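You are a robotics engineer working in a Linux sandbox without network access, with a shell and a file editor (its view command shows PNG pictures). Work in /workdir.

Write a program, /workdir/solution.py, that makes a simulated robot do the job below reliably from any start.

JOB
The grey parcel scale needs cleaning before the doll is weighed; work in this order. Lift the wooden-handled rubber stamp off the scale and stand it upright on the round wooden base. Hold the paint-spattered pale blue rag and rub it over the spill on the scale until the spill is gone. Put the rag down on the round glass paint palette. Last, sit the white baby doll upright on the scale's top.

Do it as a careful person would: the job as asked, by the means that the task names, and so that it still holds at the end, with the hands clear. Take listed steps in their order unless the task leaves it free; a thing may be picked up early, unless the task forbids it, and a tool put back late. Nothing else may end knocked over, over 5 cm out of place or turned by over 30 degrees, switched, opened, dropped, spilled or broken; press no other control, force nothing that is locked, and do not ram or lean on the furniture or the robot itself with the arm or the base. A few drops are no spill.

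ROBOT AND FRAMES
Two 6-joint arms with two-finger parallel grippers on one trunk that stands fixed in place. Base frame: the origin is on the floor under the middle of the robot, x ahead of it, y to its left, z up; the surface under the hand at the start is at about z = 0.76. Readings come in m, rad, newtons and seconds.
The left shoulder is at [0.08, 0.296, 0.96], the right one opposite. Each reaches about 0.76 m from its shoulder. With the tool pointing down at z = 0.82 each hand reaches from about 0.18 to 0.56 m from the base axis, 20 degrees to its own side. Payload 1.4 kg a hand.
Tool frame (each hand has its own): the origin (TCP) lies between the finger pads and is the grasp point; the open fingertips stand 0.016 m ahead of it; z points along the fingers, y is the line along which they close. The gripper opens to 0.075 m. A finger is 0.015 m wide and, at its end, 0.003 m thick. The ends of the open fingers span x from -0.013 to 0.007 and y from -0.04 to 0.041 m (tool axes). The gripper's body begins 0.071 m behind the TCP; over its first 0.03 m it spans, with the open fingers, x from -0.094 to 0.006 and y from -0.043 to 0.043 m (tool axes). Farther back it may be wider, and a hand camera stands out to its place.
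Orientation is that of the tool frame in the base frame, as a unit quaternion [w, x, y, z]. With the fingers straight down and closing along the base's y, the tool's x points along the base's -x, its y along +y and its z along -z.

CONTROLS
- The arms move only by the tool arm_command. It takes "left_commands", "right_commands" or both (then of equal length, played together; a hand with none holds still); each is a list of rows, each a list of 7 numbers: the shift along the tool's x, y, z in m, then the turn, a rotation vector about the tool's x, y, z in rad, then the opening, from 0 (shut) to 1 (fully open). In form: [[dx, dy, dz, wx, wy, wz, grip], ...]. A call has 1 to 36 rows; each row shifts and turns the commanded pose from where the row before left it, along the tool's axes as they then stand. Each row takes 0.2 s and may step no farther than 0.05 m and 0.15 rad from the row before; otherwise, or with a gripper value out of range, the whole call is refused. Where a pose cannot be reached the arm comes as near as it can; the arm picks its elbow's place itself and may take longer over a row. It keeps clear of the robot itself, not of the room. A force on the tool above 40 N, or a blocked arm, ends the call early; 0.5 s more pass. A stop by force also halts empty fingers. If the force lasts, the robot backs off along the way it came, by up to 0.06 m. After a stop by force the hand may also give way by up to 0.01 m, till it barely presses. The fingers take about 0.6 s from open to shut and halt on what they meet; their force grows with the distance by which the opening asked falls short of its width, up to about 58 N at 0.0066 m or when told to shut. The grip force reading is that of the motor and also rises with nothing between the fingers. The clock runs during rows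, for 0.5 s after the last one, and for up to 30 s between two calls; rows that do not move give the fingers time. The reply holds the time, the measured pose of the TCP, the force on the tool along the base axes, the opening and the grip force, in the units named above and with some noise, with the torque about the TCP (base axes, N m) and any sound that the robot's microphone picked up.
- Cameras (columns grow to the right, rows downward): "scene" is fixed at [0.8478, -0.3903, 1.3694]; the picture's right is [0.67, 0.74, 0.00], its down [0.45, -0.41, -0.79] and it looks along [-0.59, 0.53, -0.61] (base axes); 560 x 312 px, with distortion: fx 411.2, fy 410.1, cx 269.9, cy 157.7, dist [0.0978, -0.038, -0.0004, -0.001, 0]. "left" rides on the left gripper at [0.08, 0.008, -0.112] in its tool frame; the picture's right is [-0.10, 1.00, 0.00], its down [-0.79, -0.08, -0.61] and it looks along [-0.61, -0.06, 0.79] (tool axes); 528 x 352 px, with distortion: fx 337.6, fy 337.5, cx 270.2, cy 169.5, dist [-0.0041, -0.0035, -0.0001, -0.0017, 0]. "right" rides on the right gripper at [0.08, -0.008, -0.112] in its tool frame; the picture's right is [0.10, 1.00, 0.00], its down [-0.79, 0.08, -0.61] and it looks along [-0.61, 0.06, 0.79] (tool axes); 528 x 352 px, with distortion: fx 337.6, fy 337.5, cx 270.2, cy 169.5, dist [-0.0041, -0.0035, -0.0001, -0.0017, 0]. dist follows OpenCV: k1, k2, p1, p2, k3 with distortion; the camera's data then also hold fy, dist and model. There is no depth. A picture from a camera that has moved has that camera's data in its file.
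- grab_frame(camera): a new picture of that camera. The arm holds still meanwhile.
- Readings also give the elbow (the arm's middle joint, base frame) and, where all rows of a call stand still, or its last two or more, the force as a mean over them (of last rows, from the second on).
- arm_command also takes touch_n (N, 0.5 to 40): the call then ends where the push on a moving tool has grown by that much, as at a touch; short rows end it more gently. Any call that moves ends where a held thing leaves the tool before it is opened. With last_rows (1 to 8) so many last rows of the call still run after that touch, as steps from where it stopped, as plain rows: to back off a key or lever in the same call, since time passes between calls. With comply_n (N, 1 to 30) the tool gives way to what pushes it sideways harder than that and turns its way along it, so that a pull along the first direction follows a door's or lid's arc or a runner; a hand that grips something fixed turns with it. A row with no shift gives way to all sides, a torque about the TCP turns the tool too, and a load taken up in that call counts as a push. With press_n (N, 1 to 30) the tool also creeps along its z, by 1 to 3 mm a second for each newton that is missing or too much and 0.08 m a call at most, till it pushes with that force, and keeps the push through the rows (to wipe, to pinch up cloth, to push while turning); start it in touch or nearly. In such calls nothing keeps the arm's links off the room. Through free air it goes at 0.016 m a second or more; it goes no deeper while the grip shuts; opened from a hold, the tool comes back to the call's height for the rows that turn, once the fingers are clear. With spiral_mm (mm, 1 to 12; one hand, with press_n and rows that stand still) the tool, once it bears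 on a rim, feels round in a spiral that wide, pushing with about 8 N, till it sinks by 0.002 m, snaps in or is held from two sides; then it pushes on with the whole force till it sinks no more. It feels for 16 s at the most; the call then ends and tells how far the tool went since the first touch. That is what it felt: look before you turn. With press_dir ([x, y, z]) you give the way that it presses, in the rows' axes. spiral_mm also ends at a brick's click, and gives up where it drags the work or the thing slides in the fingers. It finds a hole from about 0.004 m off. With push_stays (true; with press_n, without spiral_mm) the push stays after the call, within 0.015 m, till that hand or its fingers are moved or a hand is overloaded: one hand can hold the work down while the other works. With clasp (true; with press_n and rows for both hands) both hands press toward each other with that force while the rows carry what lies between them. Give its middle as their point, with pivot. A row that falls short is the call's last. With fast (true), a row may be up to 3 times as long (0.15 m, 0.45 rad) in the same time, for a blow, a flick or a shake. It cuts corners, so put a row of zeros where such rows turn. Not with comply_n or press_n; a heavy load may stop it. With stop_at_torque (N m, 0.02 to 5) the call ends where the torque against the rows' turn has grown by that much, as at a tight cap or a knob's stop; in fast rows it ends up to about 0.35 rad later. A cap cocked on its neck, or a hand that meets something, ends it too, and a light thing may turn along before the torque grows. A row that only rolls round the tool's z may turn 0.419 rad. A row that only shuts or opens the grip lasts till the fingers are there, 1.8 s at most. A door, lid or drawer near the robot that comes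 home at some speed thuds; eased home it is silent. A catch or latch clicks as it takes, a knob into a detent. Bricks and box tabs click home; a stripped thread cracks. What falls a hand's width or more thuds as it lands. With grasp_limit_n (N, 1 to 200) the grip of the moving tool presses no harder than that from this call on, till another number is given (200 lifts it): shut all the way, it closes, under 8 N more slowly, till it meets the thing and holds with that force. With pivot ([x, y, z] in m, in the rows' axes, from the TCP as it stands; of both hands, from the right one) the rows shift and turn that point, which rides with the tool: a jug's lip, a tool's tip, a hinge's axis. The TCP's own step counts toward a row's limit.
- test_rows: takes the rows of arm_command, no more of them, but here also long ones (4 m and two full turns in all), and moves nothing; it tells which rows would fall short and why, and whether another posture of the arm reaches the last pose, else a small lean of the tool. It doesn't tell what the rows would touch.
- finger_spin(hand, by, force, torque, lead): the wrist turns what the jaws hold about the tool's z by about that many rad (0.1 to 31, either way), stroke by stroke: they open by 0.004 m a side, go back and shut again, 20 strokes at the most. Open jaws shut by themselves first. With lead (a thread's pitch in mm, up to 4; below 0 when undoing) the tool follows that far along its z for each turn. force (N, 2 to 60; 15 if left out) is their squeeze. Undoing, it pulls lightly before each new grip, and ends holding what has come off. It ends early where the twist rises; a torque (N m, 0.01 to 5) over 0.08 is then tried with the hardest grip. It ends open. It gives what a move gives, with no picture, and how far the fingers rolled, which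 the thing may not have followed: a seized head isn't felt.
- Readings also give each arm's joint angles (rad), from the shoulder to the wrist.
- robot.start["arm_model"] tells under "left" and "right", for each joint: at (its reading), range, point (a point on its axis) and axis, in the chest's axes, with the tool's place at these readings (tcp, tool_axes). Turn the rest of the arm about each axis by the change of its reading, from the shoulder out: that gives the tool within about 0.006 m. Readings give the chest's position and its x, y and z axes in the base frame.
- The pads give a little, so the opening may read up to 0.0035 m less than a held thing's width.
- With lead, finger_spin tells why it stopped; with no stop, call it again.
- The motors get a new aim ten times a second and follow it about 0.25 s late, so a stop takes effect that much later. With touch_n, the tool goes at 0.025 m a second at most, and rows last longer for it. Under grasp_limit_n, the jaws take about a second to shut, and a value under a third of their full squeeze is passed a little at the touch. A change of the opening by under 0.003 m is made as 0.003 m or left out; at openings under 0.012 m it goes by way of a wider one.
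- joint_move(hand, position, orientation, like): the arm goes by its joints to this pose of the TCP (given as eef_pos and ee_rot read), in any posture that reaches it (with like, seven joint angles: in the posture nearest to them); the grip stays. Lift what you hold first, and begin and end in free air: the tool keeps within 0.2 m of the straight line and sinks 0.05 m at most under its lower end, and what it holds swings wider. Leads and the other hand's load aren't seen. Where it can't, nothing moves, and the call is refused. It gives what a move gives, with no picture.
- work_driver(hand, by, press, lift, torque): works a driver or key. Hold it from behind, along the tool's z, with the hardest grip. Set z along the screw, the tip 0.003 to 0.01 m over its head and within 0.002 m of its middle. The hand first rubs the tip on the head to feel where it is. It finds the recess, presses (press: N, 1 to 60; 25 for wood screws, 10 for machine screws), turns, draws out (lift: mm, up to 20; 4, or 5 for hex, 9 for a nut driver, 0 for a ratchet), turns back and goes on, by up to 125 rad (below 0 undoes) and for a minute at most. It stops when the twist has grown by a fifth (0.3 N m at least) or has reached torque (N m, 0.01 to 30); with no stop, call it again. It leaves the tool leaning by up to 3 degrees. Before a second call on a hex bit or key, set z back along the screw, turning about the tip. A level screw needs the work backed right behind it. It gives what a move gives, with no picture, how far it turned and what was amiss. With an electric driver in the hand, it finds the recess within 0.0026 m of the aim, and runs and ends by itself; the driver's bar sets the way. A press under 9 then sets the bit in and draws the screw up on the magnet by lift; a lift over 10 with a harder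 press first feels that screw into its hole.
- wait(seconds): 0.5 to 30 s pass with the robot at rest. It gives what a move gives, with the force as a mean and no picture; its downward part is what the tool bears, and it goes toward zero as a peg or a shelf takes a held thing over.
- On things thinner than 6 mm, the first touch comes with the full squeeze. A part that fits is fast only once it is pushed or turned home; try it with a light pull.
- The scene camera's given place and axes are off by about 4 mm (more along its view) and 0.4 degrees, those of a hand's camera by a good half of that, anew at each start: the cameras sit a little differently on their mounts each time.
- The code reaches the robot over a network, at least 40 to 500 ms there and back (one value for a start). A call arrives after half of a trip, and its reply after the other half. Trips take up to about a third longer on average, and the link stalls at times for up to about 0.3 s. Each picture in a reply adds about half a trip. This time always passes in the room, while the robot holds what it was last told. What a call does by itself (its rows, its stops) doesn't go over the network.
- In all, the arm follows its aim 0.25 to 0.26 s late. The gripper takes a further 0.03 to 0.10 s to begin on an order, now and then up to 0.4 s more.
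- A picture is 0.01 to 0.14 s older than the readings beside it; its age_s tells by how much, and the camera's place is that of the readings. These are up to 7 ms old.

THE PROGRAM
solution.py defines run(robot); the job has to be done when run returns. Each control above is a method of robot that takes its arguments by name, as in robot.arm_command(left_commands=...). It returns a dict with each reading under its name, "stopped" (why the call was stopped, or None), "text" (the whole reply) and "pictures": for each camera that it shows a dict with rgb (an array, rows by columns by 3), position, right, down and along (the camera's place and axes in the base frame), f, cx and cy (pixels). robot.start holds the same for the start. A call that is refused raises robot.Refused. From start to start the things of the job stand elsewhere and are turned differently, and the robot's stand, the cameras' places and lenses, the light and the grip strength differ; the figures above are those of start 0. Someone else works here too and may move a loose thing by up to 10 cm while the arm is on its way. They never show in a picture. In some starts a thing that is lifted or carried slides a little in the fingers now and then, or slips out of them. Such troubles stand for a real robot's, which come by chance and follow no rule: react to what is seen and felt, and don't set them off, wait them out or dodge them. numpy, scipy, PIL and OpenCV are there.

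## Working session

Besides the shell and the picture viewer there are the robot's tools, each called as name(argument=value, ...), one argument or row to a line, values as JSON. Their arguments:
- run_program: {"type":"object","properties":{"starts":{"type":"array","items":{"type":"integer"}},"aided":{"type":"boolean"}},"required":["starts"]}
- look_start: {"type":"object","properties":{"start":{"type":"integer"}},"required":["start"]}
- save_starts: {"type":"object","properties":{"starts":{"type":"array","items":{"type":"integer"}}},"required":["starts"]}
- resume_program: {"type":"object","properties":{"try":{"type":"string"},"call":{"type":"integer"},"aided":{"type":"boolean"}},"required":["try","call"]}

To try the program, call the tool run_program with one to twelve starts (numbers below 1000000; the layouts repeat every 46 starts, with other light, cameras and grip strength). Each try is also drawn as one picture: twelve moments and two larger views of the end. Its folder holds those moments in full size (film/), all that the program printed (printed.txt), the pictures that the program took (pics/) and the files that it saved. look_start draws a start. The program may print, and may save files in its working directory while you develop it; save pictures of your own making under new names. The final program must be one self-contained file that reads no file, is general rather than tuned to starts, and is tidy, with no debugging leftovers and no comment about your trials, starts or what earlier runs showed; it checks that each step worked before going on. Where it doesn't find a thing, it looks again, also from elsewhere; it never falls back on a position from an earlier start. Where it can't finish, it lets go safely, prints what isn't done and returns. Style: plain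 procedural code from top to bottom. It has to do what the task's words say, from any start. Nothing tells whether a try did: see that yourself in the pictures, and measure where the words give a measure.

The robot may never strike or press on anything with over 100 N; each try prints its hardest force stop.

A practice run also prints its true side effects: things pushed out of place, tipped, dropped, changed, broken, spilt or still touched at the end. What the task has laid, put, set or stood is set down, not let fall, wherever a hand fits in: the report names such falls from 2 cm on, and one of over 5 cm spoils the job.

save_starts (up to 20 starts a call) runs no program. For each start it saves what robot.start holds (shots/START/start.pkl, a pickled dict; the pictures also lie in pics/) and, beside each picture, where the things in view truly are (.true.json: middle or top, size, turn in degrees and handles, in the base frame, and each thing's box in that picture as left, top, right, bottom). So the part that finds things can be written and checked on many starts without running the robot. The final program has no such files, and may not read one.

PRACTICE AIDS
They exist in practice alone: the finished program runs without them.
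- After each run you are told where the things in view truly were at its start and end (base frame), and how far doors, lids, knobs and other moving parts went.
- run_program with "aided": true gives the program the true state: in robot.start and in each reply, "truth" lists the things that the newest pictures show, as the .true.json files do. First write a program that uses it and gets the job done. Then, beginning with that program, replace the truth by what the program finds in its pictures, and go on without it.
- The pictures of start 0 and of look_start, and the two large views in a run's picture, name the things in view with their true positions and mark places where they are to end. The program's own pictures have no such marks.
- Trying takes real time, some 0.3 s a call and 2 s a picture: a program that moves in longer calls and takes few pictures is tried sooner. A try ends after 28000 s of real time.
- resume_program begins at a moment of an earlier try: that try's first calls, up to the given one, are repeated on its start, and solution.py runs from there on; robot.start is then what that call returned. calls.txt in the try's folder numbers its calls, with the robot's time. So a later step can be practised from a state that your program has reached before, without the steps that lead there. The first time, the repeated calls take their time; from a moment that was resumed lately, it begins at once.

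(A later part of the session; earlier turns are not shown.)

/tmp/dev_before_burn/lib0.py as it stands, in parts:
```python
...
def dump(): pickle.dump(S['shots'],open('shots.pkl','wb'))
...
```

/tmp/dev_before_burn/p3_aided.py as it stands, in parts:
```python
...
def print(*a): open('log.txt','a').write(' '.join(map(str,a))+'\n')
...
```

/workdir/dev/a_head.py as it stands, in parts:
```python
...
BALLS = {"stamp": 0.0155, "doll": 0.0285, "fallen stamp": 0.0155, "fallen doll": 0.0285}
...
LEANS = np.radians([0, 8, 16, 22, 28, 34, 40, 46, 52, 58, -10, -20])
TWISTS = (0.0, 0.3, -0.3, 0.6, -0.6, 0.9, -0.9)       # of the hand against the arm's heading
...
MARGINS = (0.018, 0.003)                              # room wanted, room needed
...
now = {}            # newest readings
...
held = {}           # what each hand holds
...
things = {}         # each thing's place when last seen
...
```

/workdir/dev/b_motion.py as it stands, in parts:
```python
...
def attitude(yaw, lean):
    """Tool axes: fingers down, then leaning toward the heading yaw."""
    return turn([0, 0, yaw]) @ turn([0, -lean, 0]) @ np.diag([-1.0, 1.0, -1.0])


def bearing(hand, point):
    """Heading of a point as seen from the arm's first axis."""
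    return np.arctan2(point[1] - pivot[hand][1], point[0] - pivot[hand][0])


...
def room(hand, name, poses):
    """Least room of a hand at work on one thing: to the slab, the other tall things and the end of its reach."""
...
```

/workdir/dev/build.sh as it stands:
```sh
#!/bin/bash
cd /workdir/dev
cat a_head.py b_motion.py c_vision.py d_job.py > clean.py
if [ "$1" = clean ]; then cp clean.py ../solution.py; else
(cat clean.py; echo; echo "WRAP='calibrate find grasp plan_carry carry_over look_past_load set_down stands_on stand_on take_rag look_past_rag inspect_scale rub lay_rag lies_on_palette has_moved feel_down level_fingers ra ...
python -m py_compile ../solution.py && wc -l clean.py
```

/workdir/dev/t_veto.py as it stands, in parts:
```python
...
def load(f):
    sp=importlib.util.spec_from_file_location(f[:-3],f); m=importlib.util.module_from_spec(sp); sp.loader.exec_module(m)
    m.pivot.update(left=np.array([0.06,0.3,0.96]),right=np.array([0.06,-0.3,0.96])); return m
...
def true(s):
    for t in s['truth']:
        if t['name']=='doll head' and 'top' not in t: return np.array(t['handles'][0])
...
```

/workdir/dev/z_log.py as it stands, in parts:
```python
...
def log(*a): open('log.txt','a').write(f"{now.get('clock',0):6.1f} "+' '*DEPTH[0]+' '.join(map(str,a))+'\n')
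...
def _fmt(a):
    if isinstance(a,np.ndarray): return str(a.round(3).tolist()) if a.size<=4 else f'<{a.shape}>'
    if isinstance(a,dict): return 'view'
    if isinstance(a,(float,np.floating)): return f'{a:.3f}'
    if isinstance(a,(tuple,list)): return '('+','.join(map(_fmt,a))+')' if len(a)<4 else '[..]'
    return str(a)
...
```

View /workdir/dev/m2.png

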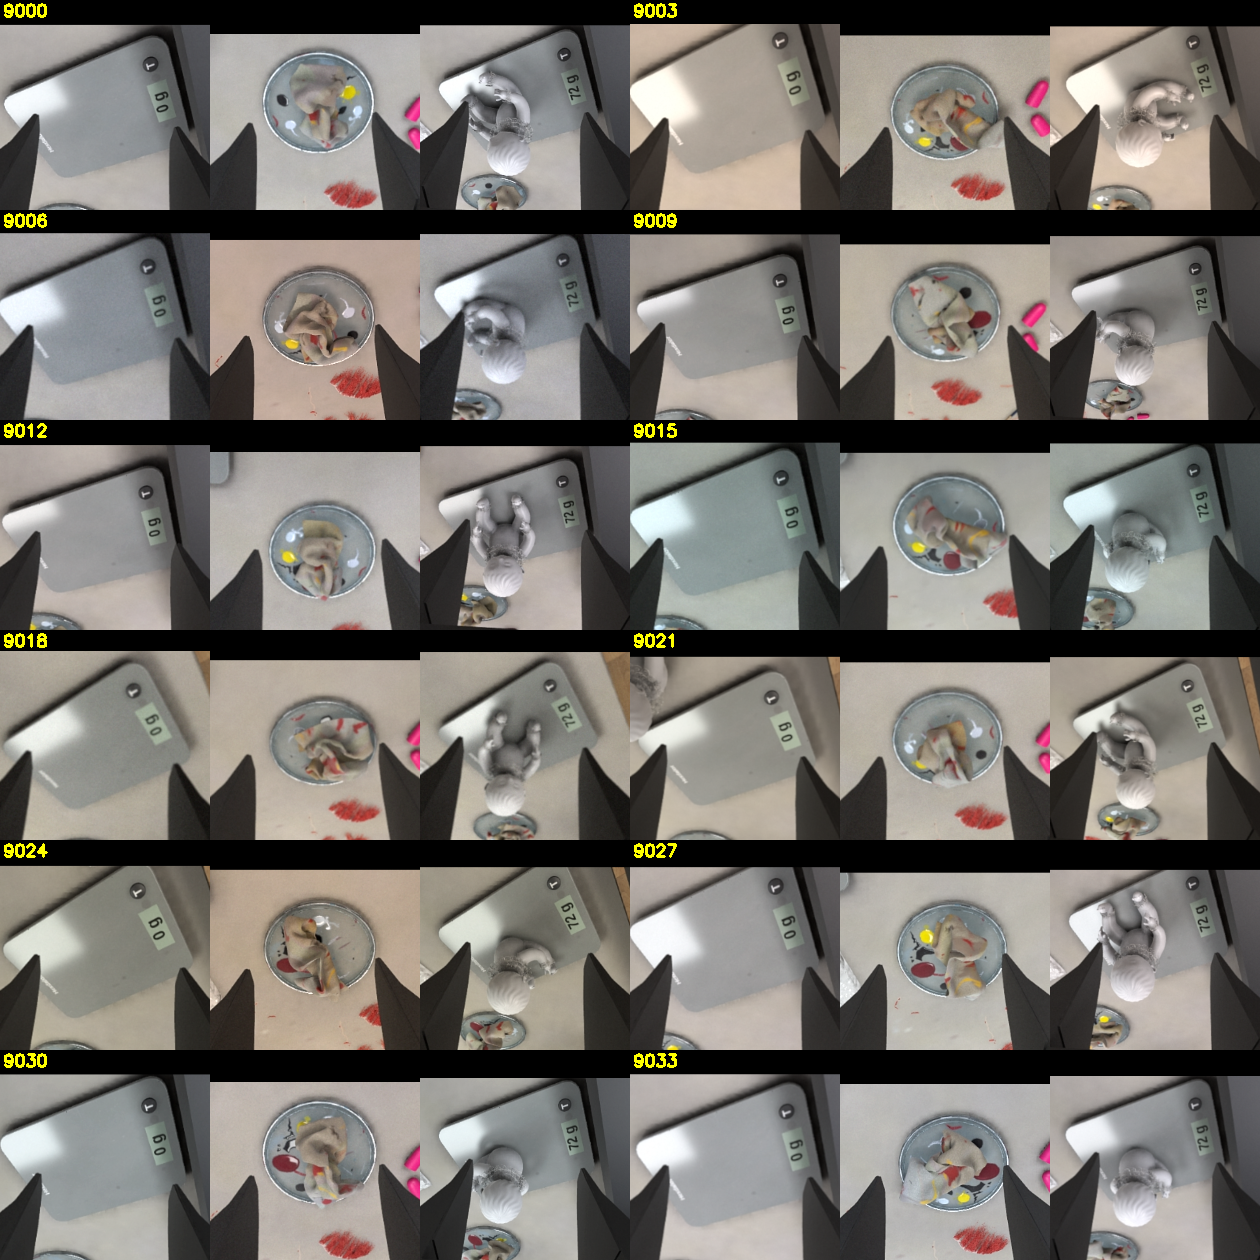

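View /workdir/runs/070_start9015/film.png

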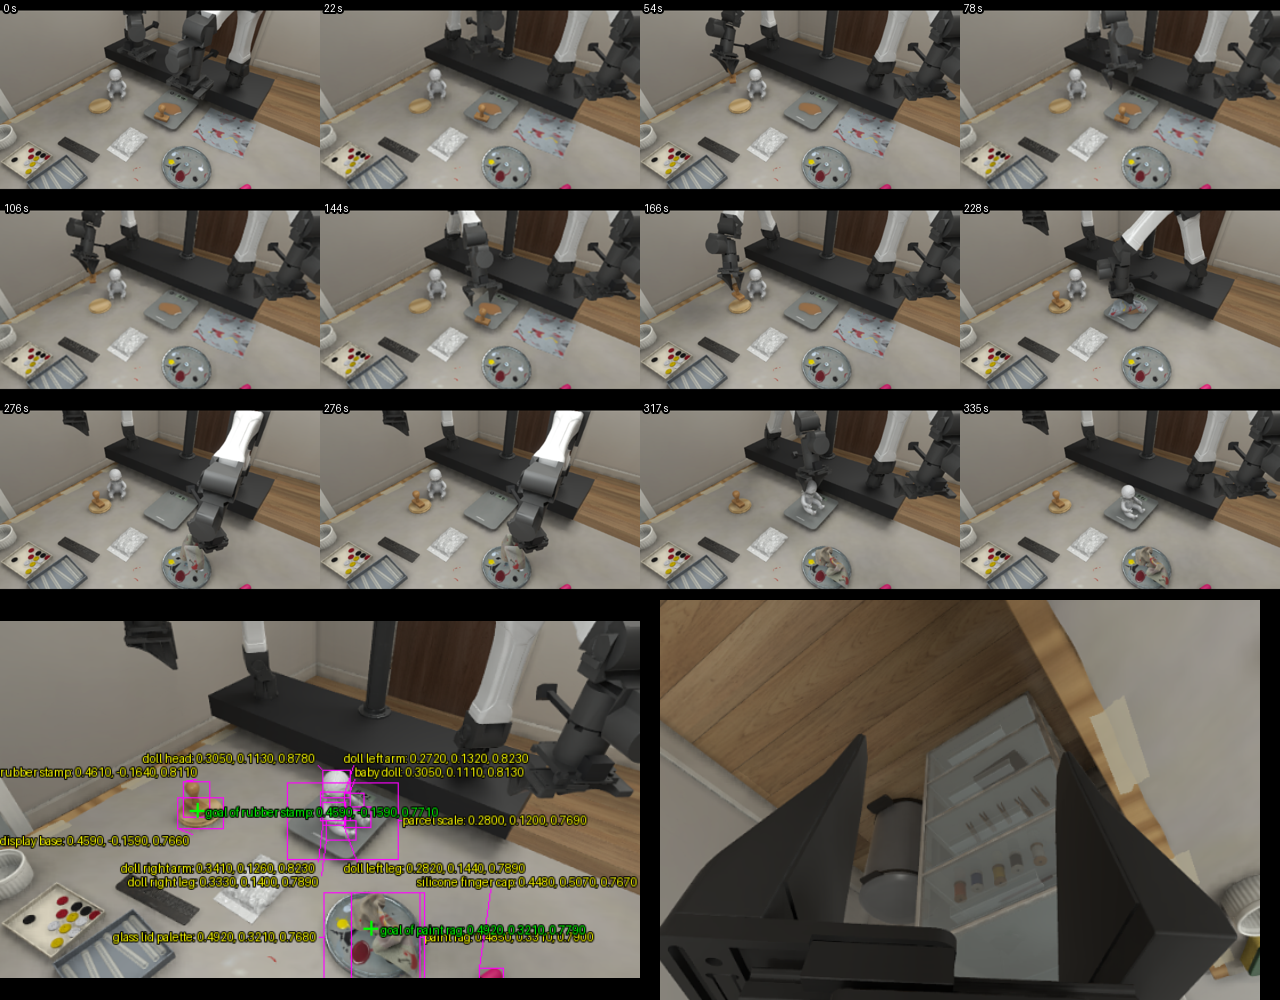

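```bash
cd /workdir/runs/070_start9015; ls pics | grep png | head -80 | tr '\n' ' '; python - <<'E'
import glob,cv2,numpy as np
P=sorted(glob.glob('pics/*.png'))
T=[]
for f in P[8:44]:
    im=cv2.resize(cv2.imread(f),(264,176)); cv2.putText(im,f[5:-4],(3,14),0,0.5,(0,255,255),1); T.append(im)
cv2.imwrite('/workdir/dev/m1.png',np.vstack([np.hstack(T[i:i+6]) for i in range(0,36,6)]))
E
```

```text
000_left.png 000_right.png 000_scene.png 004_scene.png 007_left.png 010_left.png 014_right.png 017_right.png 020_right.png 022_right.png 024_right.png 034_right.png 036_right.png 042_right.png 045_right.png 054_right.png 055_scene.png 083_right.png 085_right.png 088_right.png 097_right.png 099_right.png 103_right.png 105_right.png 114_right.png 115_scene.png 142_right.png 144_right.png 147_right.png 156_right.png 159_right.png 164_right.png 167_right.png 175_right.png 176_scene.png 180_right.png 181_scene.png 186_scene.png 211_right.png 215_left.png 219_left.png 221_scene.png 240_right.png 242_right.png 247_left.png 252_scene.png 272_right.png 274_right.png 278_left.png 282_scene.png 283_scene.png 284_scene.png 285_scene.png 286_scene.png 287_scene.png 288_scene.png 295_left.png 299_right.png 302_right.png 306_right.png 308_right.png 310_right.png 313_right.png 316_right.png 324_right.png 325_scene.png 330_scene.png 345_right.png 
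```

View /workdir/dev/m1.png

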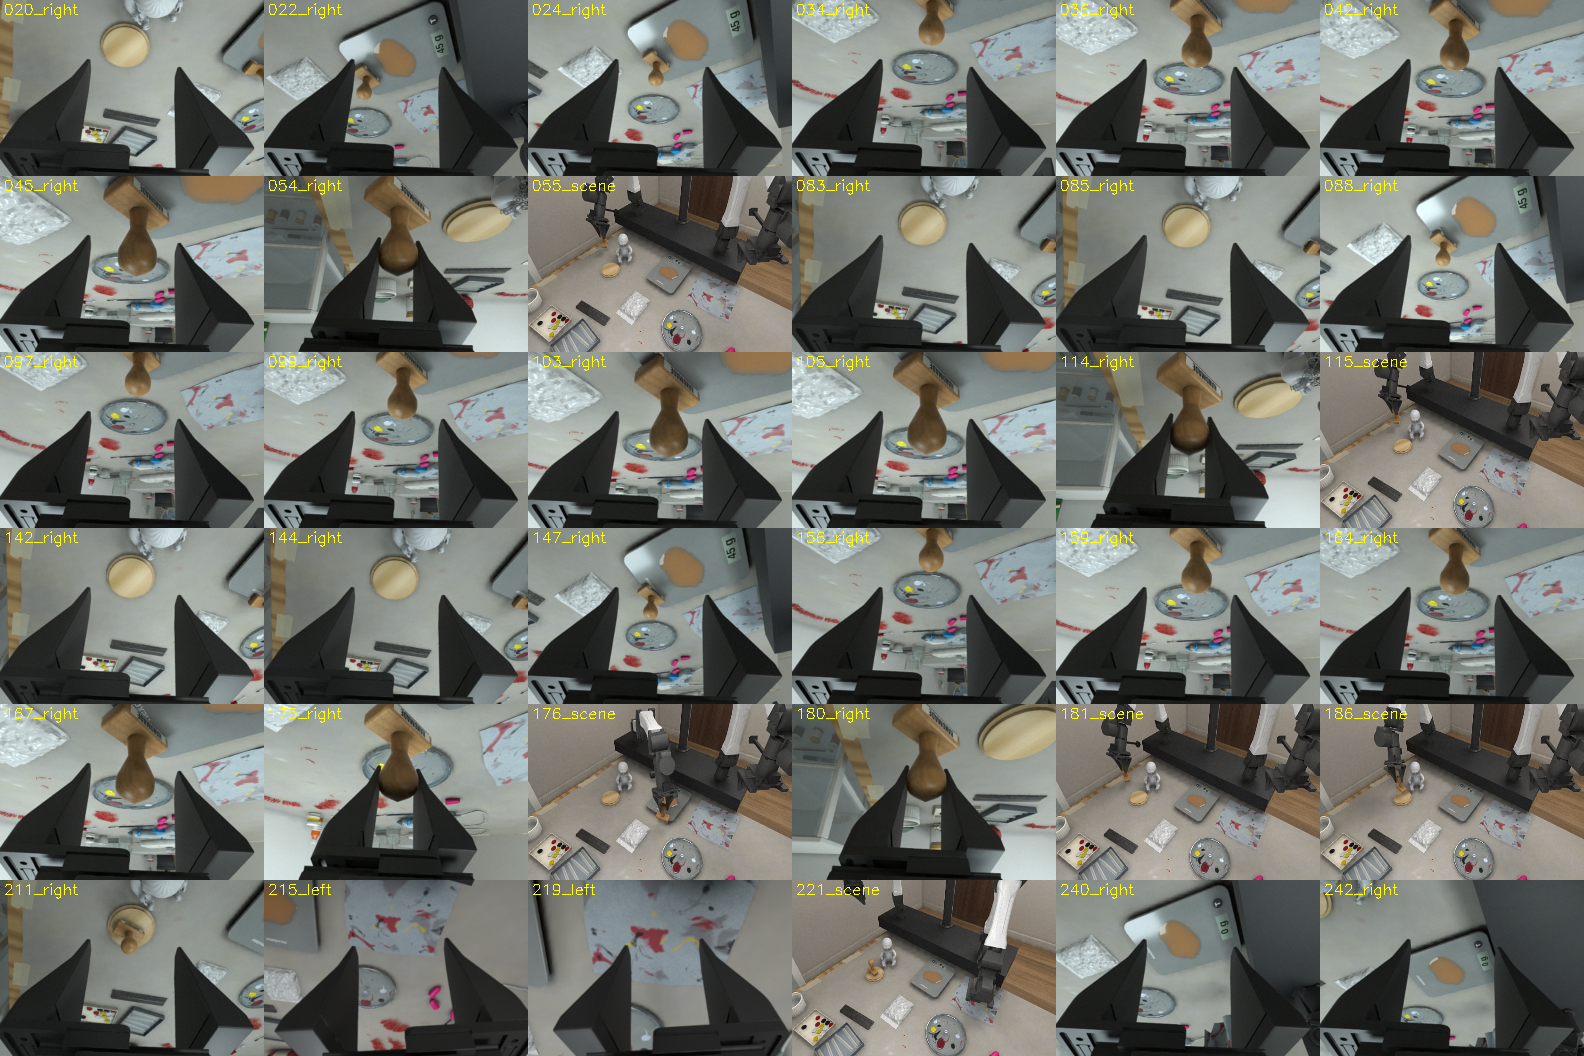

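```bash
cd /workdir/runs/070_start9015; sed -n '44,62p;104,120p;166,190p' calls.txt | tr '\n' ';'; echo; python -c "
import glob
for d in sorted(glob.glob('/workdir/runs/*_start*')):
    s=int(d.split('start')[-1])
    if s%46==9015%46: print(d, len(open(d+'/calls.txt').readlines()))
"; cat /workdir/dev/z_log.py; cat /workdir/dev/f_res.py
```

```text
44 47.0 s test_rows;45 54.1 s arm_command;46 54.2 s grab_frame;47 54.5 s grab_frame;48 54.8 s test_rows;49 61.9 s arm_command;50 62.7 s arm_command;51 63.4 s arm_command;52 64.2 s arm_command;53 64.9 s arm_command;54 65.7 s arm_command;55 66.4 s arm_command;56 67.2 s arm_command;57 67.9 s arm_command;58 68.7 s arm_command;59 69.4 s arm_command;60 70.2 s arm_command;61 71.0 s arm_command;62 71.7 s arm_command;104 116.5 s arm_command;105 117.3 s arm_command;106 118.0 s arm_command;107 118.8 s arm_command;108 119.5 s arm_command;109 120.3 s arm_command;110 121.0 s arm_command;111 121.8 s arm_command;112 122.5 s arm_command;113 123.3 s arm_command;114 124.0 s arm_command;115 124.8 s arm_command;116 125.5 s arm_command;117 126.3 s arm_command;118 127.0 s arm_command;119 128.1 s arm_command;120 129.5 s arm_command;166 167.7 s arm_command;167 168.4 s arm_command;168 169.2 s arm_command;169 169.9 s arm_command;170 170.7 s arm_command;171 171.4 s arm_command;172 172.2 s arm_command;173 172.9 s arm_command;174 173.7 s arm_command;175 174.4 s arm_command;176 175.2 s arm_command;177 175.9 s arm_command;178 176.7 s arm_command;179 177.4 s arm_command;180 178.2 s arm_command;181 179.0 s arm_command;182 179.7 s arm_command;183 180.9 s arm_command;184 182.4 s arm_command;185 183.6 s arm_command;186 185.1 s arm_command;187 185.2 s grab_frame;188 188.1 s arm_command;189 188.2 s test_rows;190 189.3 s arm_command;
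/workdir/runs/053_start45 189
/workdir/runs/070_start9015 315


import pickle, time, traceback
SHOTS=[]; LAST={}; DEPTH=[0]
def log(*a): open('log.txt','a').write(f"{now.get('clock',0):6.1f} "+' '*DEPTH[0]+' '.join(map(str,a))+'\n')
TN=dict(scale='parcel scale',base='display base',palette='glass lid palette',rag='paint rag',stamp='rubber stamp',doll='doll head'); TN['fallen doll']='doll head'; TN['fallen stamp']='rubber stamp'
def _true(name):
    t=LAST.get((TN[name],False))
    return None if t is None else np.array(t['handles'][0] if name in BALLS else t['centre'])
def _track(r):
    for t in r.get('truth') or []:
        k=(t['name'],'top' in t)
        if k in LAST and not k[1] and t['name'] in('rubber stamp','display base','paint rag','glass lid palette','baby doll','parcel scale','moss bag'):
            o,c=np.array(LAST[k]['centre']),np.array(t['centre'])
            if np.linalg.norm(o-c)>0.004 and not any(h in t['name'] for h in held.values()): log('MOVED',t['name'],o,'->',c,t.get('yaw'),t.get('tilt'))
        LAST[k]=t
def _fmt(a):
    if isinstance(a,np.ndarray): return str(a.round(3).tolist()) if a.size<=4 else f'<{a.shape}>'
    if isinstance(a,dict): return 'view'
    if isinstance(a,(float,np.floating)): return f'{a:.3f}'
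    if isinstance(a,(tuple,list)): return '('+','.join(map(_fmt,a))+')' if len(a)<4 else '[..]'
    return str(a)
STACK=[]
def _wrap(fn):
    f=globals()[fn]
    def g(*a,**k):
        log('>',fn,*map(_fmt,a)); DEPTH[0]+=1; STACK.append(fn)
        try: r=f(*a,**k)
        finally: DEPTH[0]-=1; STACK.pop()
        extra=''
        if a and isinstance(a[0],str) and a[0] in HANDS: h=a[0]; extra=f"tcp {_fmt(pose(h)[0])} op {now[h+'_opening']} {now[h+'_finger_force']} Fz {now[h+'_wrist_force'][2]}"
        if fn=='calibrate' and r: extra=f"bias {np.degrees(Rotation.from_matrix(bias[h][0]).as_rotvec()).round(1)} {_fmt(bias[h][1])}"
        if fn in('carry_over','set_down','grasp'): extra+=' '+' '.join(f"{n}:{LAST[n,False]['centre']} tilt {LAST[n,False].get('tilt')}" for n in('rubber stamp','baby doll') if (n,False) in LAST)
        log('<',fn,_fmt(r),extra); return r
    globals()[fn]=g
for _f in WRAP:
    if _f in globals(): _wrap(_f)
_play=play
def play(hand,rows,**o):
    was=held.get(hand); ok=_play(hand,rows,**o)
    if not ok: log('STOP',hand,was,held.get(hand),STOPS[-1:],_fmt(pose(hand)[0]),now[hand+'_opening'])
    return ok
_look=look
def look(c):
    v=_look(c); v['index']=len(SHOTS)-1; return v
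_grab=grab
def grab(c):
    n=len(SHOTS); p=_grab(c); k=len(SHOTS)-n
    SHOTS[n:]=[s for s in SHOTS[n:] if s['pic'] is p]
    if k>1: log('BRACKET',c,k,round(burnt_out(p),3))
    return p
_locate=locate; _rating=rating; RATES=[]
def rating(v,n,p):
    r=_rating(v,n,p); RATES.append((round(float(r),2),p)); return r
def locate(v,name,middle,*a,**k):
    RATES.clear(); t0=time.time(); p=_locate(v,name,middle,*a,**k); T=_true(name); ok=p is not None; last=things.get(name)
    mine=[r for r,q in RATES if ok and q is p]; other=[r for r,q in RATES if not ok or flat(q-p)>0.02]
    log('spot' if ok else 'MISS',name,f"#{v['index']}",v['hand'] or 'scene',_fmt(p) if ok else '','r',mine or [0],'other',max(other,default=None),'shift',None if last is None or not ok else (1e3*(p-last)[:3]).round().astype(int),'err',None if T is None or not ok else (1e3*(p[:3]-T)).round().astype(int),f'{time.time()-t0:.1f}s')
    return p
STOPS=[]
class Spy:
    def __init__(s,r): s.r=r; s.start=r.start; s.Refused=r.Refused
    def __getattr__(s,k): return getattr(s.r,k)
    def arm_command(s,**k):
        r=s.r.arm_command(**k); _track(r)
        if r['stopped']: STOPS.append(r['stopped'])
        snd=[l for l in r['text'].split('\n') if 'sound' in l.lower() or 'heard' in l.lower()]
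        if snd: log('SOUND',snd)
        return r
    def grab_frame(s,camera):
        r=s.r.grab_frame(camera=camera); _track(r)
        SHOTS.append(dict(cam=camera,tag='/'.join(STACK[-2:]),pic=r['pictures'][camera],truth=list(LAST.values()),r={k:v for k,v in now.items() if k not in('pictures','truth','arm_model')},bias=dict(bias),held=dict(held),things=dict(things),crumpled=set(crumpled),tints={k:list(v) for k,v in tints.items()}))
        return r
_run=run
def run(r):
    SHOTS.clear(); LAST.clear(); _track(r.start)
    try: _run(Spy(r))
    except Exception: log(traceback.format_exc()); raise
    finally: log('END'); pickle.dump(SHOTS,open('shots.pkl','wb'))
def restore(r):
    global robot
    robot=Spy(r); now.update(r.start); _track(r.start)
    pivot.update(left=np.array([0.06,0.3,0.96]),right=np.array([0.06,-0.3,0.96])); grip.update(left=1.0,right=1.0)
    bias['left']=(np.array([[0.9989535923549047, -0.03711525394595401, -0.026724113563566767], [0.03600368752257291, 0.998512784829501, -0.04093840515715131], [0.028203808360006927, 0.03993340026295645, 0.9988042194231211]]),np.array([-0.001136378381650871, -0.006705625754733113, 0.008921380635128484]))
    bias['right']=(np.array([[0.999925995026051, 0.011212131532951919, -0.004721501630747722], [-0.011484726075506824, 0.9979895889770252, -0.06232881645305664], [0.004013170583459364, 0.06237842896351296, 0.99804450104287]]),np.array([0.00034103741929433773, 0.008076348975416495, -0.008277369440890109]))
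    things['scale']=np.array([0.2831158634184235, 0.16809073653256373, 0.7785670850565102, 0.003443409151373326])
    things['base']=np.array([0.5112282947272992, -0.06280924941002215, 0.7734081250894969, 0.22107476998997902])
    things['palette']=np.array([0.4831689398076568, 0.38721015091192323, 0.7729887673085792, -0.016829093863281772])
    things['rag']=np.array([0.4892965733387389, 0.38955127831904157, 0.762, 0.0])
    things['doll']=np.array([0.3466410374192943, -0.08502365102458351, 0.8547033262917646, 0.0])
    things['stamp']=np.array([0.5127244003360896, -0.06037438501716593, 0.8250848736224932, 2.801194200339535e-23])
    tints['scene']=[np.array([4.745135489272548, 0.06575450978404065, 0.013316827812848382])]*5
    tints['left']=[np.array([4.84970871070771, 0.15465702982123777, 0.0022034372506481233])]*5
    tints['right']=[np.array([5.041856690556656, 0.08448742187371781, 0.01393457655362928])]*5
TN[FALLEN]='doll head'
_so=stand_on; FIRST=[1]
def stand_on(*a):
    if FIRST: FIRST.pop(); return False
    return _so(*a)
def run(r):
    SHOTS.clear(); LAST.clear(); restore(r)
    try:
        set_grip('right',1.0); things.pop('doll',None)
        log('SEATED',seat_doll()); clear_hand('right'); clear_hand('left')
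    except Exception: log(traceback.format_exc()); raise
    finally: log('END'); pickle.dump(SHOTS,open('shots.pkl','wb'))
```

```bash
cd /workdir/dev; cp ../solution.py ../solution_clean_v6.py; mkdir -p ../dev_bak11; cp a_head.py b_motion.py c_vision.py d_job.py ../dev_bak11/
cat > f_room.py <<'E'
_ca=choose_axes
def choose_axes(hand,name,points,leans=LEANS,back=0.0,margins=MARGINS,twists=TWISTS):
    r=_ca(hand,name,points,leans,back,margins,twists)
    if name in BALLS and (r is not None or hand in held):
        angle=bearing(hand,points[0])
        rooms=[[round(1e3*room(hand,name,[(p,attitude(angle+t,l)) for p in points])) for t in twists] for l in leans]
        log('CHOOSE',name,held.get(hand),_fmt(points[0]),np.degrees(leans).round(),margins,rooms,r is not None,{k:_fmt(v) for k,v in things.items() if k in('doll','base','stamp')})
        STATES.append(dict(hand=hand,name=name,points=points,leans=leans,back=back,ok=r is not None,things=dict(things),bias=dict(bias),held=dict(held),now={k:v for k,v in now.items() if k not in('pictures','truth','arm_model')},pivot=dict(pivot)))
        pickle.dump(STATES,open('states.pkl','wb'))
    return r
STATES=[]
E
./build.sh f_room.py
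```

```text
1249 clean.py
```

run_program(
  starts=[9015],
)

```text
start 9015: the program ran to its end; ended at 281 s after 248 calls; force stops 0; side effects: none; picture: runs/071_start9015/film.png
truly, at the start (base frame, m): rubber stamp middle [0.367, 0.127, 0.817], turned -78.0 degrees; display base top [0.459, -0.159, 0.771], turned 162.0 degrees; paint rag middle [0.253, 0.358, 0.761], its own corners [[0.143, 0.451, 0.761], [0.158, 0.254, 0.761], [0.356, 0.268, 0.761], [0.341, 0.465, 0.761]], 100% lying open; glass lid palette middle [0.492, 0.321, 0.768], turned -102.0 degrees; baby doll middle [0.327, -0.177, 0.795], turned -46.0 degrees; parcel scale pan top [0.298, 0.12, 0.778], turned -90.0 degrees; doll head middle [0.328, -0.176, 0.86], turned to -0.0 degrees (shut 0.0, open 90.0); doll left arm middle [0.316, -0.139, 0.805], turned to -0.0 degrees (shut 0.0, open 60.0); parcel scale middle [0.28, 0.12, 0.769], turned -90.0 degrees; doll left leg middle [0.332, -0.137, 0.771], turned to -0.0 degrees (shut 0.0, open 80.0); parcel scale tare button middle [0.194, 0.065, 0.779], slid to -0.0 (shut 0.0, open 0.002); doll right arm middle [0.364, -0.189, 0.805], turned to -0.0 degrees (shut 0.0, open 60.0); doll right leg middle [0.367, -0.174, 0.771], turned to -0.0 degrees (shut 0.0, open 80.0); display base middle [0.459, -0.159, 0.766], turned 162.0 degrees; moss bag middle [0.529, 0.09, 0.77]; glue trimming middle [0.602, 0.188, 0.761], its own corners [[0.588, 0.2, 0.761], [0.603, 0.182, 0.761], [0.614, 0.18, 0.761], [0.616, 0.187, 0.761]], 100% lying open
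truly, at the end (base frame, m): rubber stamp middle [0.453, -0.163, 0.811], turned -61.0 degrees; display base top [0.459, -0.159, 0.771], turned 162.0 degrees; paint rag middle [0.481, 0.329, 0.789], its own corners [[0.467, 0.324, 0.776], [0.456, 0.293, 0.774], [0.545, 0.339, 0.775], [0.499, 0.382, 0.772]], 20% lying open; glass lid palette middle [0.492, 0.321, 0.768], turned -102.0 degrees; baby doll middle [0.302, 0.119, 0.813], turned -9.0 degrees; silicone finger cap middle [0.448, 0.507, 0.767], turned 161.0 degrees; doll left arm middle [0.27, 0.143, 0.823], turned to -0.0 degrees (shut 0.0, open 60.0); doll head middle [0.302, 0.121, 0.878], turned to -0.1 degrees (shut 0.0, open 90.0); silicone finger cap middle [0.5, 0.523, 0.767], turned -137.0 degrees; doll left leg middle [0.281, 0.154, 0.789], turned to 0.0 degrees (shut 0.0, open 80.0); doll right arm middle [0.339, 0.132, 0.823], turned to -0.0 degrees (shut 0.0, open 60.0); doll right leg middle [0.331, 0.146, 0.789], turned to 0.0 degrees (shut 0.0, open 80.0); parcel scale middle [0.28, 0.12, 0.769], turned -90.0 degrees; silicone finger cap middle [0.53, 0.601, 0.767], turned -161.0 degrees; display base middle [0.459, -0.159, 0.766], turned 162.0 degrees; glue gun trigger middle [0.563, 0.649, 0.777], turned to -0.0 degrees (shut 0.0, open 17.0)
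truly, parts that move: doll head turns from 0 (shut) to 90 (open) degrees: -0 at the start, -0.1 to -0 on the way, -0.1 at the end; doll left arm turns from 0 (shut) to 60 (open) degrees: -0 at the start, -0 to -0 on the way, -0 at the end; doll left leg turns from 0 (shut) to 80 (open) degrees: -0 at the start, -0 to -0 on the way, 0 at the end; parcel scale tare button slides from 0 (shut) to 2 (open) mm: -0 at the start, -0 to -0 on the way, -0 at the end; doll right arm turns from 0 (shut) to 60 (open) degrees: -0 at the start, -0 to -0 on the way, -0 at the end; doll right leg turns from 0 (shut) to 80 (open) degrees: -0 at the start, -0 to -0 on the way, 0 at the end; glue gun trigger turns from 0 (shut) to 17 (open) degrees: -0 at the start, -0 to -0 on the way, -0 at the end
Done: find the things
Done: stand the stamp on the wooden base
Done: wipe the spill off the scale
Done: put the rag on the palette
Done: sit the doll on the scale
```

```bash
cd /workdir/runs/071_start9015; grep -v "spot\|find" log.txt | cut -c1-420 | head -60
```

```text
   7.1 > calibrate left
  12.2 < calibrate True bias [-1.  -1.3  2.2] [-0.003, -0.003, -0.002]
  18.2 > calibrate right
  22.1 < calibrate True bias [1.4 1.4 2. ] [-0.009, -0.001, -0.006]
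  25.8 > stand_on right stamp base 0.025
  31.4  > plan_carry right stamp base
  31.4   CHOOSE stamp None [0.446, -0.17, 0.833] [0.] [0.018] [[39, 30, 41, 20, 40, 11, 26]] True {'base': '[0.446, -0.17, 0.773, 0.014]', 'doll': '[0.324, -0.178, 0.852, -0.0]', 'stamp': '[0.368, 0.134, 0.832, 0.0]'}
  31.4   CHOOSE stamp None [0.446, -0.17, 0.833] [8.] [0.018] [[30, 28, 30, 22, 30, 12, 26]] True {'base': '[0.446, -0.17, 0.773, 0.014]', 'doll': '[0.324, -0.178, 0.852, -0.0]', 'stamp': '[0.368, 0.134, 0.832, 0.0]'}
  31.4   CHOOSE stamp None [0.446, -0.17, 0.833] [16.] [0.018] [[13, 13, 13, 24, 13, 14, 17]] True {'base': '[0.446, -0.17, 0.773, 0.014]', 'doll': '[0.324, -0.178, 0.852, -0.0]', 'stamp': '[0.368, 0.134, 0.832, 0.0]'}
  31.4   CHOOSE stamp None [0.446, -0.17, 0.833] [22.] [0.018] [[0, 10, 0, 25, 0, 15, 15]] True {'base': '[0.446, -0.17, 0.773, 0.014]', 'doll': '[0.324, -0.178, 0.852, -0.0]', 'stamp': '[0.368, 0.134, 0.832, 0.0]'}
  31.4   CHOOSE stamp None [0.446, -0.17, 0.833] [28.] [0.018] [[-14, 5, -14, 24, -11, 16, 10]] True {'base': '[0.446, -0.17, 0.773, 0.014]', 'doll': '[0.324, -0.178, 0.852, -0.0]', 'stamp': '[0.368, 0.134, 0.832, 0.0]'}
  31.4   CHOOSE stamp None [0.368, 0.134, 0.832] [28.] [0.018] [[36, 30, 34, 17, 24, -1, 8]] True {'base': '[0.446, -0.17, 0.773, 0.014]', 'doll': '[0.324, -0.178, 0.852, -0.0]', 'stamp': '[0.368, 0.134, 0.832, 0.0]'}
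  31.4  < plan_carry (0.489,<(3, 3)>) tcp [0.277, 0.009, 0.976] op 0.075 0.0 Fz 1.5
  31.4  > grasp right stamp <(3, 3)>
  44.6  < grasp True tcp [0.358, 0.132, 0.835] op 0.0298 25.8 Fz 1.5 
  44.6  > carry_over right base 0.489 [-0.01, -0.002, 0.003]
  46.7   > look_past_load right base 0.489 0.861
  54.0    > has_moved base
  54.0    < has_moved False 
  54.0   < look_past_load True tcp [0.368, -0.294, 0.86] op 0.0298 26.0 Fz -0.5
  54.0   CHOOSE stamp stamp [0.437, -0.166, 0.863] [28.] (0.018, 0.003) [[-9, 3, -11, 3, -3, 3, 3]] False {'base': '[0.446, -0.17, 0.773, 0.014]', 'doll': '[0.324, -0.178, 0.852, -0.0]', 'stamp': '[0.358, 0.133, 0.841, -0.0]'}
  54.0   CHOOSE stamp stamp [0.437, -0.166, 0.863] [31. 35.] (0.018, 0.003) [[-7, -1, -9, 3, -2, 3, 3], [-7, -4, -8, 3, -7, 3, 3]] False {'base': '[0.446, -0.17, 0.773, 0.014]', 'doll': '[0.324, -0.178, 0.852, -0.0]', 'stamp': '[0.358, 0.133, 0.841, -0.0]'}
  54.0  < carry_over False tcp [0.368, -0.294, 0.86] op 0.0298 26.0 Fz -0.5 
  64.9  > set_down right
  64.9   > feel_down right 0.801
  73.9   < feel_down True tcp [0.361, 0.136, 0.834] op 0.0298 26.4 Fz 4.3
  77.6  < set_down None tcp [0.341, 0.106, 0.883] op 0.0746 0.1 Fz 0.5 
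  77.6  > stands_on right stamp base 0.025
  81.1   MISS stamp #14 right  r [0] other 0.36 shift None err None 0.4s
  81.1  < stands_on False tcp [0.369, -0.195, 0.977] op 0.0746 0.0 Fz 1.6
  84.8  > plan_carry right stamp base
  84.8   CHOOSE stamp None [0.446, -0.17, 0.833] [0.] [0.018] [[38, 30, 41, 20, 40, 12, 27]] True {'base': '[0.446, -0.17, 0.773, -0.072]', 'doll': '[0.324, -0.178, 0.852, -0.0]', 'stamp': '[0.369, 0.133, 0.837, 0.0]'}
  84.8   CHOOSE stamp None [0.446, -0.17, 0.833] [8.] [0.018] [[30, 28, 30, 22, 30, 13, 26]] True {'base': '[0.446, -0.17, 0.773, -0.072]', 'doll': '[0.324, -0.178, 0.852, -0.0]', 'stamp': '[0.369, 0.133, 0.837, 0.0]'}
  84.8   CHOOSE stamp None [0.446, -0.17, 0.833] [16.] [0.018] [[13, 13, 13, 24, 13, 14, 17]] True {'base': '[0.446, -0.17, 0.773, -0.072]', 'doll': '[0.324, -0.178, 0.852, -0.0]', 'stamp': '[0.369, 0.133, 0.837, 0.0]'}
  84.8   CHOOSE stamp None [0.446, -0.17, 0.833] [22.] [0.018] [[0, 10, 0, 25, 0, 15, 15]] True {'base': '[0.446, -0.17, 0.773, -0.072]', 'doll': '[0.324, -0.178, 0.852, -0.0]', 'stamp': '[0.369, 0.133, 0.837, 0.0]'}
  84.8   CHOOSE stamp None [0.446, -0.17, 0.833] [28.] [0.018] [[-14, 5, -14, 24, -11, 16, 11]] True {'base': '[0.446, -0.17, 0.773, -0.072]', 'doll': '[0.324, -0.178, 0.852, -0.0]', 'stamp': '[0.369, 0.133, 0.837, 0.0]'}
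  84.8   CHOOSE stamp None [0.369, 0.133, 0.837] [28.] [0.018] [[34, 29, 32, 16, 23, -2, 7]] True {'base': '[0.446, -0.17, 0.773, -0.072]', 'doll': '[0.324, -0.178, 0.852, -0.0]', 'stamp': '[0.369, 0.133, 0.837, 0.0]'}
  84.8  < plan_carry (0.489,<(3, 3)>) tcp [0.271, 0.009, 0.978] op 0.0746 0.0 Fz 1.5
  84.8  > grasp right stamp <(3, 3)>
  95.4  < grasp True tcp [0.363, 0.137, 0.839] op 0.0301 31.1 Fz 1.2 
  95.4  > carry_over right base 0.489 [-0.006, 0.004, 0.001]
  98.0   > look_past_load right base 0.489 0.861
 105.5    > has_moved base
 105.5    < has_moved False 
 105.5   < look_past_load True tcp [0.366, -0.294, 0.859] op 0.0301 30.6 Fz -2.5
 105.5   CHOOSE stamp stamp [0.443, -0.163, 0.863] [28.] (0.018, 0.003) [[-14, 5, -14, 11, -6, 11, 11]] True {'base': '[0.446, -0.17, 0.773, -0.072]', 'doll': '[0.324, -0.178, 0.852, -0.0]', 'stamp': '[0.362, 0.138, 0.84, -0.0]'}
 110.6   > has_moved base
 110.6   < has_moved False 
 110.6  < carry_over True tcp [0.441, -0.163, 0.86] op 0.0301 30.1 Fz -0.9 
 110.6  > set_down right
 110.6   > feel_down right 0.801
 122.9   < feel_down True tcp [0.447, -0.159, 0.826] op 0.0301 30.5 Fz 6.7
 126.0  < set_down None tcp [0.43, -0.192, 0.878] op 0.075 0.1 Fz -3.3 
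 126.0  > stands_on right stamp base 0.025
 129.5  < stands_on True tcp [0.367, -0.198, 0.982] op 0.075 0.0 Fz -1.1
 129.5 < stand_on True tcp [0.367, -0.198, 0.982] op 0.075 0.0 Fz -1.1
 132.5 > take_rag left
 137.7  > has_moved rag
 137.7  < has_moved False 
 137.7  > feel_down left 0.750
```

```bash
cd /workdir/dev; cat t_plan5.py; ls ../shots | head -60 | tr '\n' ' '; ls ../shots/0/pics 2>/dev/null; cat gt.py | head -30
```

```text
import sys
src=open('t_plan4.py').read().split("if __name__")[0]
exec(src)
import time
for m in ((0.018,0.003),(0.008,0.0),(0.008,-0.002),(0.008,-0.005)):
    MARGINS=m
    out=[]
    for head,tw in (((0.204,-0.318),1.396),((0.202,-0.317),1.396),((0.21,-0.333),1.571),((0.213,-0.314),1.571),((0.208,-0.316),1.48)):
        setup('doll',head,(0.28,0.07),(0.445,-0.134),None); t=time.time()
        out.append(''.join(h[0] if plan_raising(h,'doll','scale',tw) is not None else '-' for h in ('right','left')))
    print(m,out,round(time.time()-t,1))
0 1 10 11 12 13 14 15 16 17 18 19 2 3 3000 3001 3002 3003 3004 3005 3006 3007 3008 3009 3010 3011 3012 3013 3014 3015 3016 3017 3018 3019 3020 3021 3022 3023 3024 3025 3026 3027 3028 3029 3030 3031 3032 3033 3036 3037 3038 3039 3040 3041 3042 3043 3044 3045 3046 3047 000_left.json
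000_left.png
000_left.true.json
000_right.json
000_right.png
000_right.true.json
000_scene.json
000_scene.png
000_scene.true.json
from geo import *
def circle(c,r,n=48):
    a=np.arange(n)*2*np.pi/n; N=np.c_[np.cos(a),np.sin(a),0*a]
    return np.array(c)+r*N,N
def rrect(c,hx,hy,r,yaw=0,step=0.008):
    P=[];N=[]
    for k in range(4):
        a,b=(hx,hy) if k%2==0 else (hy,hx); Q=rv([0,0,yaw+k*np.pi/2])
        for t in np.linspace(-(b-r),b-r,int(2*(b-r)/step)): P.append(Q@[a,t,0]);N.append(Q@[1,0,0])
        if r>0:
          for t in (0.4,0.785,1.17):
            n=np.array([np.cos(t),np.sin(t),0]);P.append(Q@(np.array([a-r,b-r,0])+r*n));N.append(Q@n)
    return np.array(c)+np.array(P),np.array(N)
def grads(rgb,s):
    L=np.log(cv2.GaussianBlur(rgb.astype(np.float32),(0,0),s)+8)
    F=np.dstack([L.mean(2),2.5*(L[...,0]-L[...,2]),2.5*(L[...,1]-(L[...,0]+L[...,2])/2)])
    return cv2.Sobel(F,-1,1,0)/8*s,cv2.Sobel(F,-1,0,1)/8*s
def fingermask(rgb):
    g=cv2.GaussianBlur(rgb.max(2).astype(np.float32),(0,0),1.5); ref=np.percentile(g[:120],70)
    m=(g<0.45*ref).astype(np.uint8); m[:105]=0; m[270:]=1
    n,l=cv2.connectedComponents(m); m=(l==l[-1,260]).astype(np.uint8)
    m=np.maximum.accumulate(m,0)
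    return cv2.dilate(m,np.ones((9,9)))>0
def samp(im,uv):
    uv=uv.astype(np.float32); sh=uv.shape[:-1]; uv=uv.reshape(-1,2); n=len(uv); pad=-n%1024
    uv=np.vstack([uv,np.zeros((pad,2),np.float32)]).reshape(-1,1024,2)
    o=cv2.remap(im,uv[...,0],uv[...,1],cv2.INTER_LINEAR)
    return o.reshape(len(uv)*1024,-1)[:n].reshape(*sh,-1)
def moved(v,x,p,R):
    Q=R@rv(x[:3])@R.T
```

```bash
cd /workdir/dev; sed -n 1,60p t_plan4.py; python - <<'E'
import glob,json,numpy as np
L={}
for d in glob.glob('/workdir/shots/*'):
    s=int(d.split('/')[-1])
    for f in glob.glob(d+'/pics/*.true.json'):
        J=json.load(open(f)); J=J if isinstance(J,list) else J.get('things',J)
        for t in J:
            if 'top' not in t and t['name'] in('display base','doll head','parcel scale','rubber stamp','glass lid palette','paint rag'): L.setdefault(s%46,{})[t['name']]=np.array(t['centre'])
print(len(L))
import pickle; pickle.dump(L,open('layouts.pkl','wb'))
D=sorted((round(float(np.hypot(*(l['display base']-l['doll head'])[:2])),3),k) for k,l in L.items() if 'display base' in l and 'doll head' in l); print(len(D),D[:12])
D=sorted((round(float(np.hypot(*(l['display base']-l['parcel scale']-[0.018,0,0])[:2])),3),k) for k,l in L.items() if 'display base' in l and 'parcel scale' in l); print(D[:8])
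D=sorted((round(float(np.hypot(*(l['doll head']-l['rubber stamp'])[:2])),3),k) for k,l in L.items() if 'doll head' in l and 'rubber stamp' in l); print(D[:8])
print([k for k,l in L.items() if len(l)<6])
E
```

```text
import os; os.environ['OMP_NUM_THREADS']='1'
import kin2, multiprocessing as mp, glob, sys, json
src=open('clean.py').read()
if 'notip' in sys.argv: src=src.replace('(0.0, 0.28, -0.28)','(0.0,)')
exec(src)
pivot.update(left=np.array([0.06,0.3,0.96]),right=np.array([0.06,-0.3,0.96]))
now.update(left_opening=0.075,right_opening=0.075)
def feasible(hand,poses): return all(kin2.cik(p-pivot[hand],R)[1]>0.02 for p,R in poses)
LAY=[]
for d in sorted(glob.glob('/workdir/shots/*')):
    try: t=json.load(open(glob.glob(d+'/**/*scene*.true.json',recursive=True)[0]))
    except Exception: continue
    t=t if isinstance(t,list) else t.get('things',t)
    g=lambda n:next((np.array(x['centre'][:2]) for x in t if x['name']==n and 'top' not in x),None)
    r=[g('baby doll'),g('parcel scale'),g('display base')]
    if all(x is not None for x in r): LAY.append(r)
def setup(name,head,scale,base,doll):
    things.clear(); things.update({'scale':np.array([*scale,0.778,0]),'base':np.array([*base,0.772,0])})
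    things.update({'stamp':np.array([*base,0.833,0])} if name=='doll' else {'doll':np.array([*doll,0.86,0])})
    p=np.array([*head,0,0]); p[2]=floor(p[:3])+STANDS[FALLEN[name]]; things[FALLEN[name]]=p
def job(a):
    name,k=a; rng=np.random.default_rng(k); doll,scale,base=LAY[rng.integers(len(LAY))]
    t=max(0,rng.uniform(-0.3,1)); toward=rng.uniform(-np.pi,np.pi)
    if name=='doll':
        start=np.array([max(doll[0],0.255),doll[1]]) if t else doll
        head=start+t*(scale+(0.018,0)-start)-rng.uniform(0.09,0.14)*heading(toward)[:2]
        if head[0]<0.188 or flat(head-base)<0.06: return None
    else:
        start=scale+(0.06,0); head=start+t*(base-start)-rng.uniform(0.06,0.09)*heading(toward)[:2]
        if flat(head-doll)<0.07: return None
    setup(name,head,scale,base,doll)
    return [plan_raising(h,name,'scale' if name=='doll' else 'base',toward) is not None for h in ('right','left')],head,toward,base,scale,doll
if __name__=='__main__':
    setup('doll',(0.213,-0.314),(0.28,0.07),(0.445,-0.134),None); print([plan_raising(h,'doll','scale',np.pi/2) is not None for h in ('right','left')])
    for name in ('doll','stamp'):
        with mp.Pool(2) as P: res=[r for r in P.map(job,[(name,k) for k in range(400)]) if r]
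        R=np.array([r[0] for r in res]); print(name,len(R),'right',R[:,0].mean().round(2),'left',R[:,1].mean().round(2),'either',R.any(1).mean().round(3))
        if 'notip' not in sys.argv:
            for r in [r for r in res if not any(r[0])][:25]: print(r[1].round(3),round(np.degrees(r[2])),'base',r[3],'scale',r[4],'doll',r[5])
44
44 [(0.155, 40), (0.161, 3), (0.167, 35), (0.176, 18), (0.18, 42), (0.182, 17), (0.186, 16), (0.189, 15), (0.19, 37), (0.203, 5), (0.203, 34), (0.204, 23)]
[(0.213, 4), (0.215, 42), (0.216, 35), (0.234, 41), (0.241, 34), (0.247, 9), (0.251, 15), (0.251, 28)]
[(0.145, 5), (0.16, 29), (0.165, 34), (0.185, 26), (0.191, 32), (0.2, 16), (0.2, 24), (0.209, 40)]
[]
```

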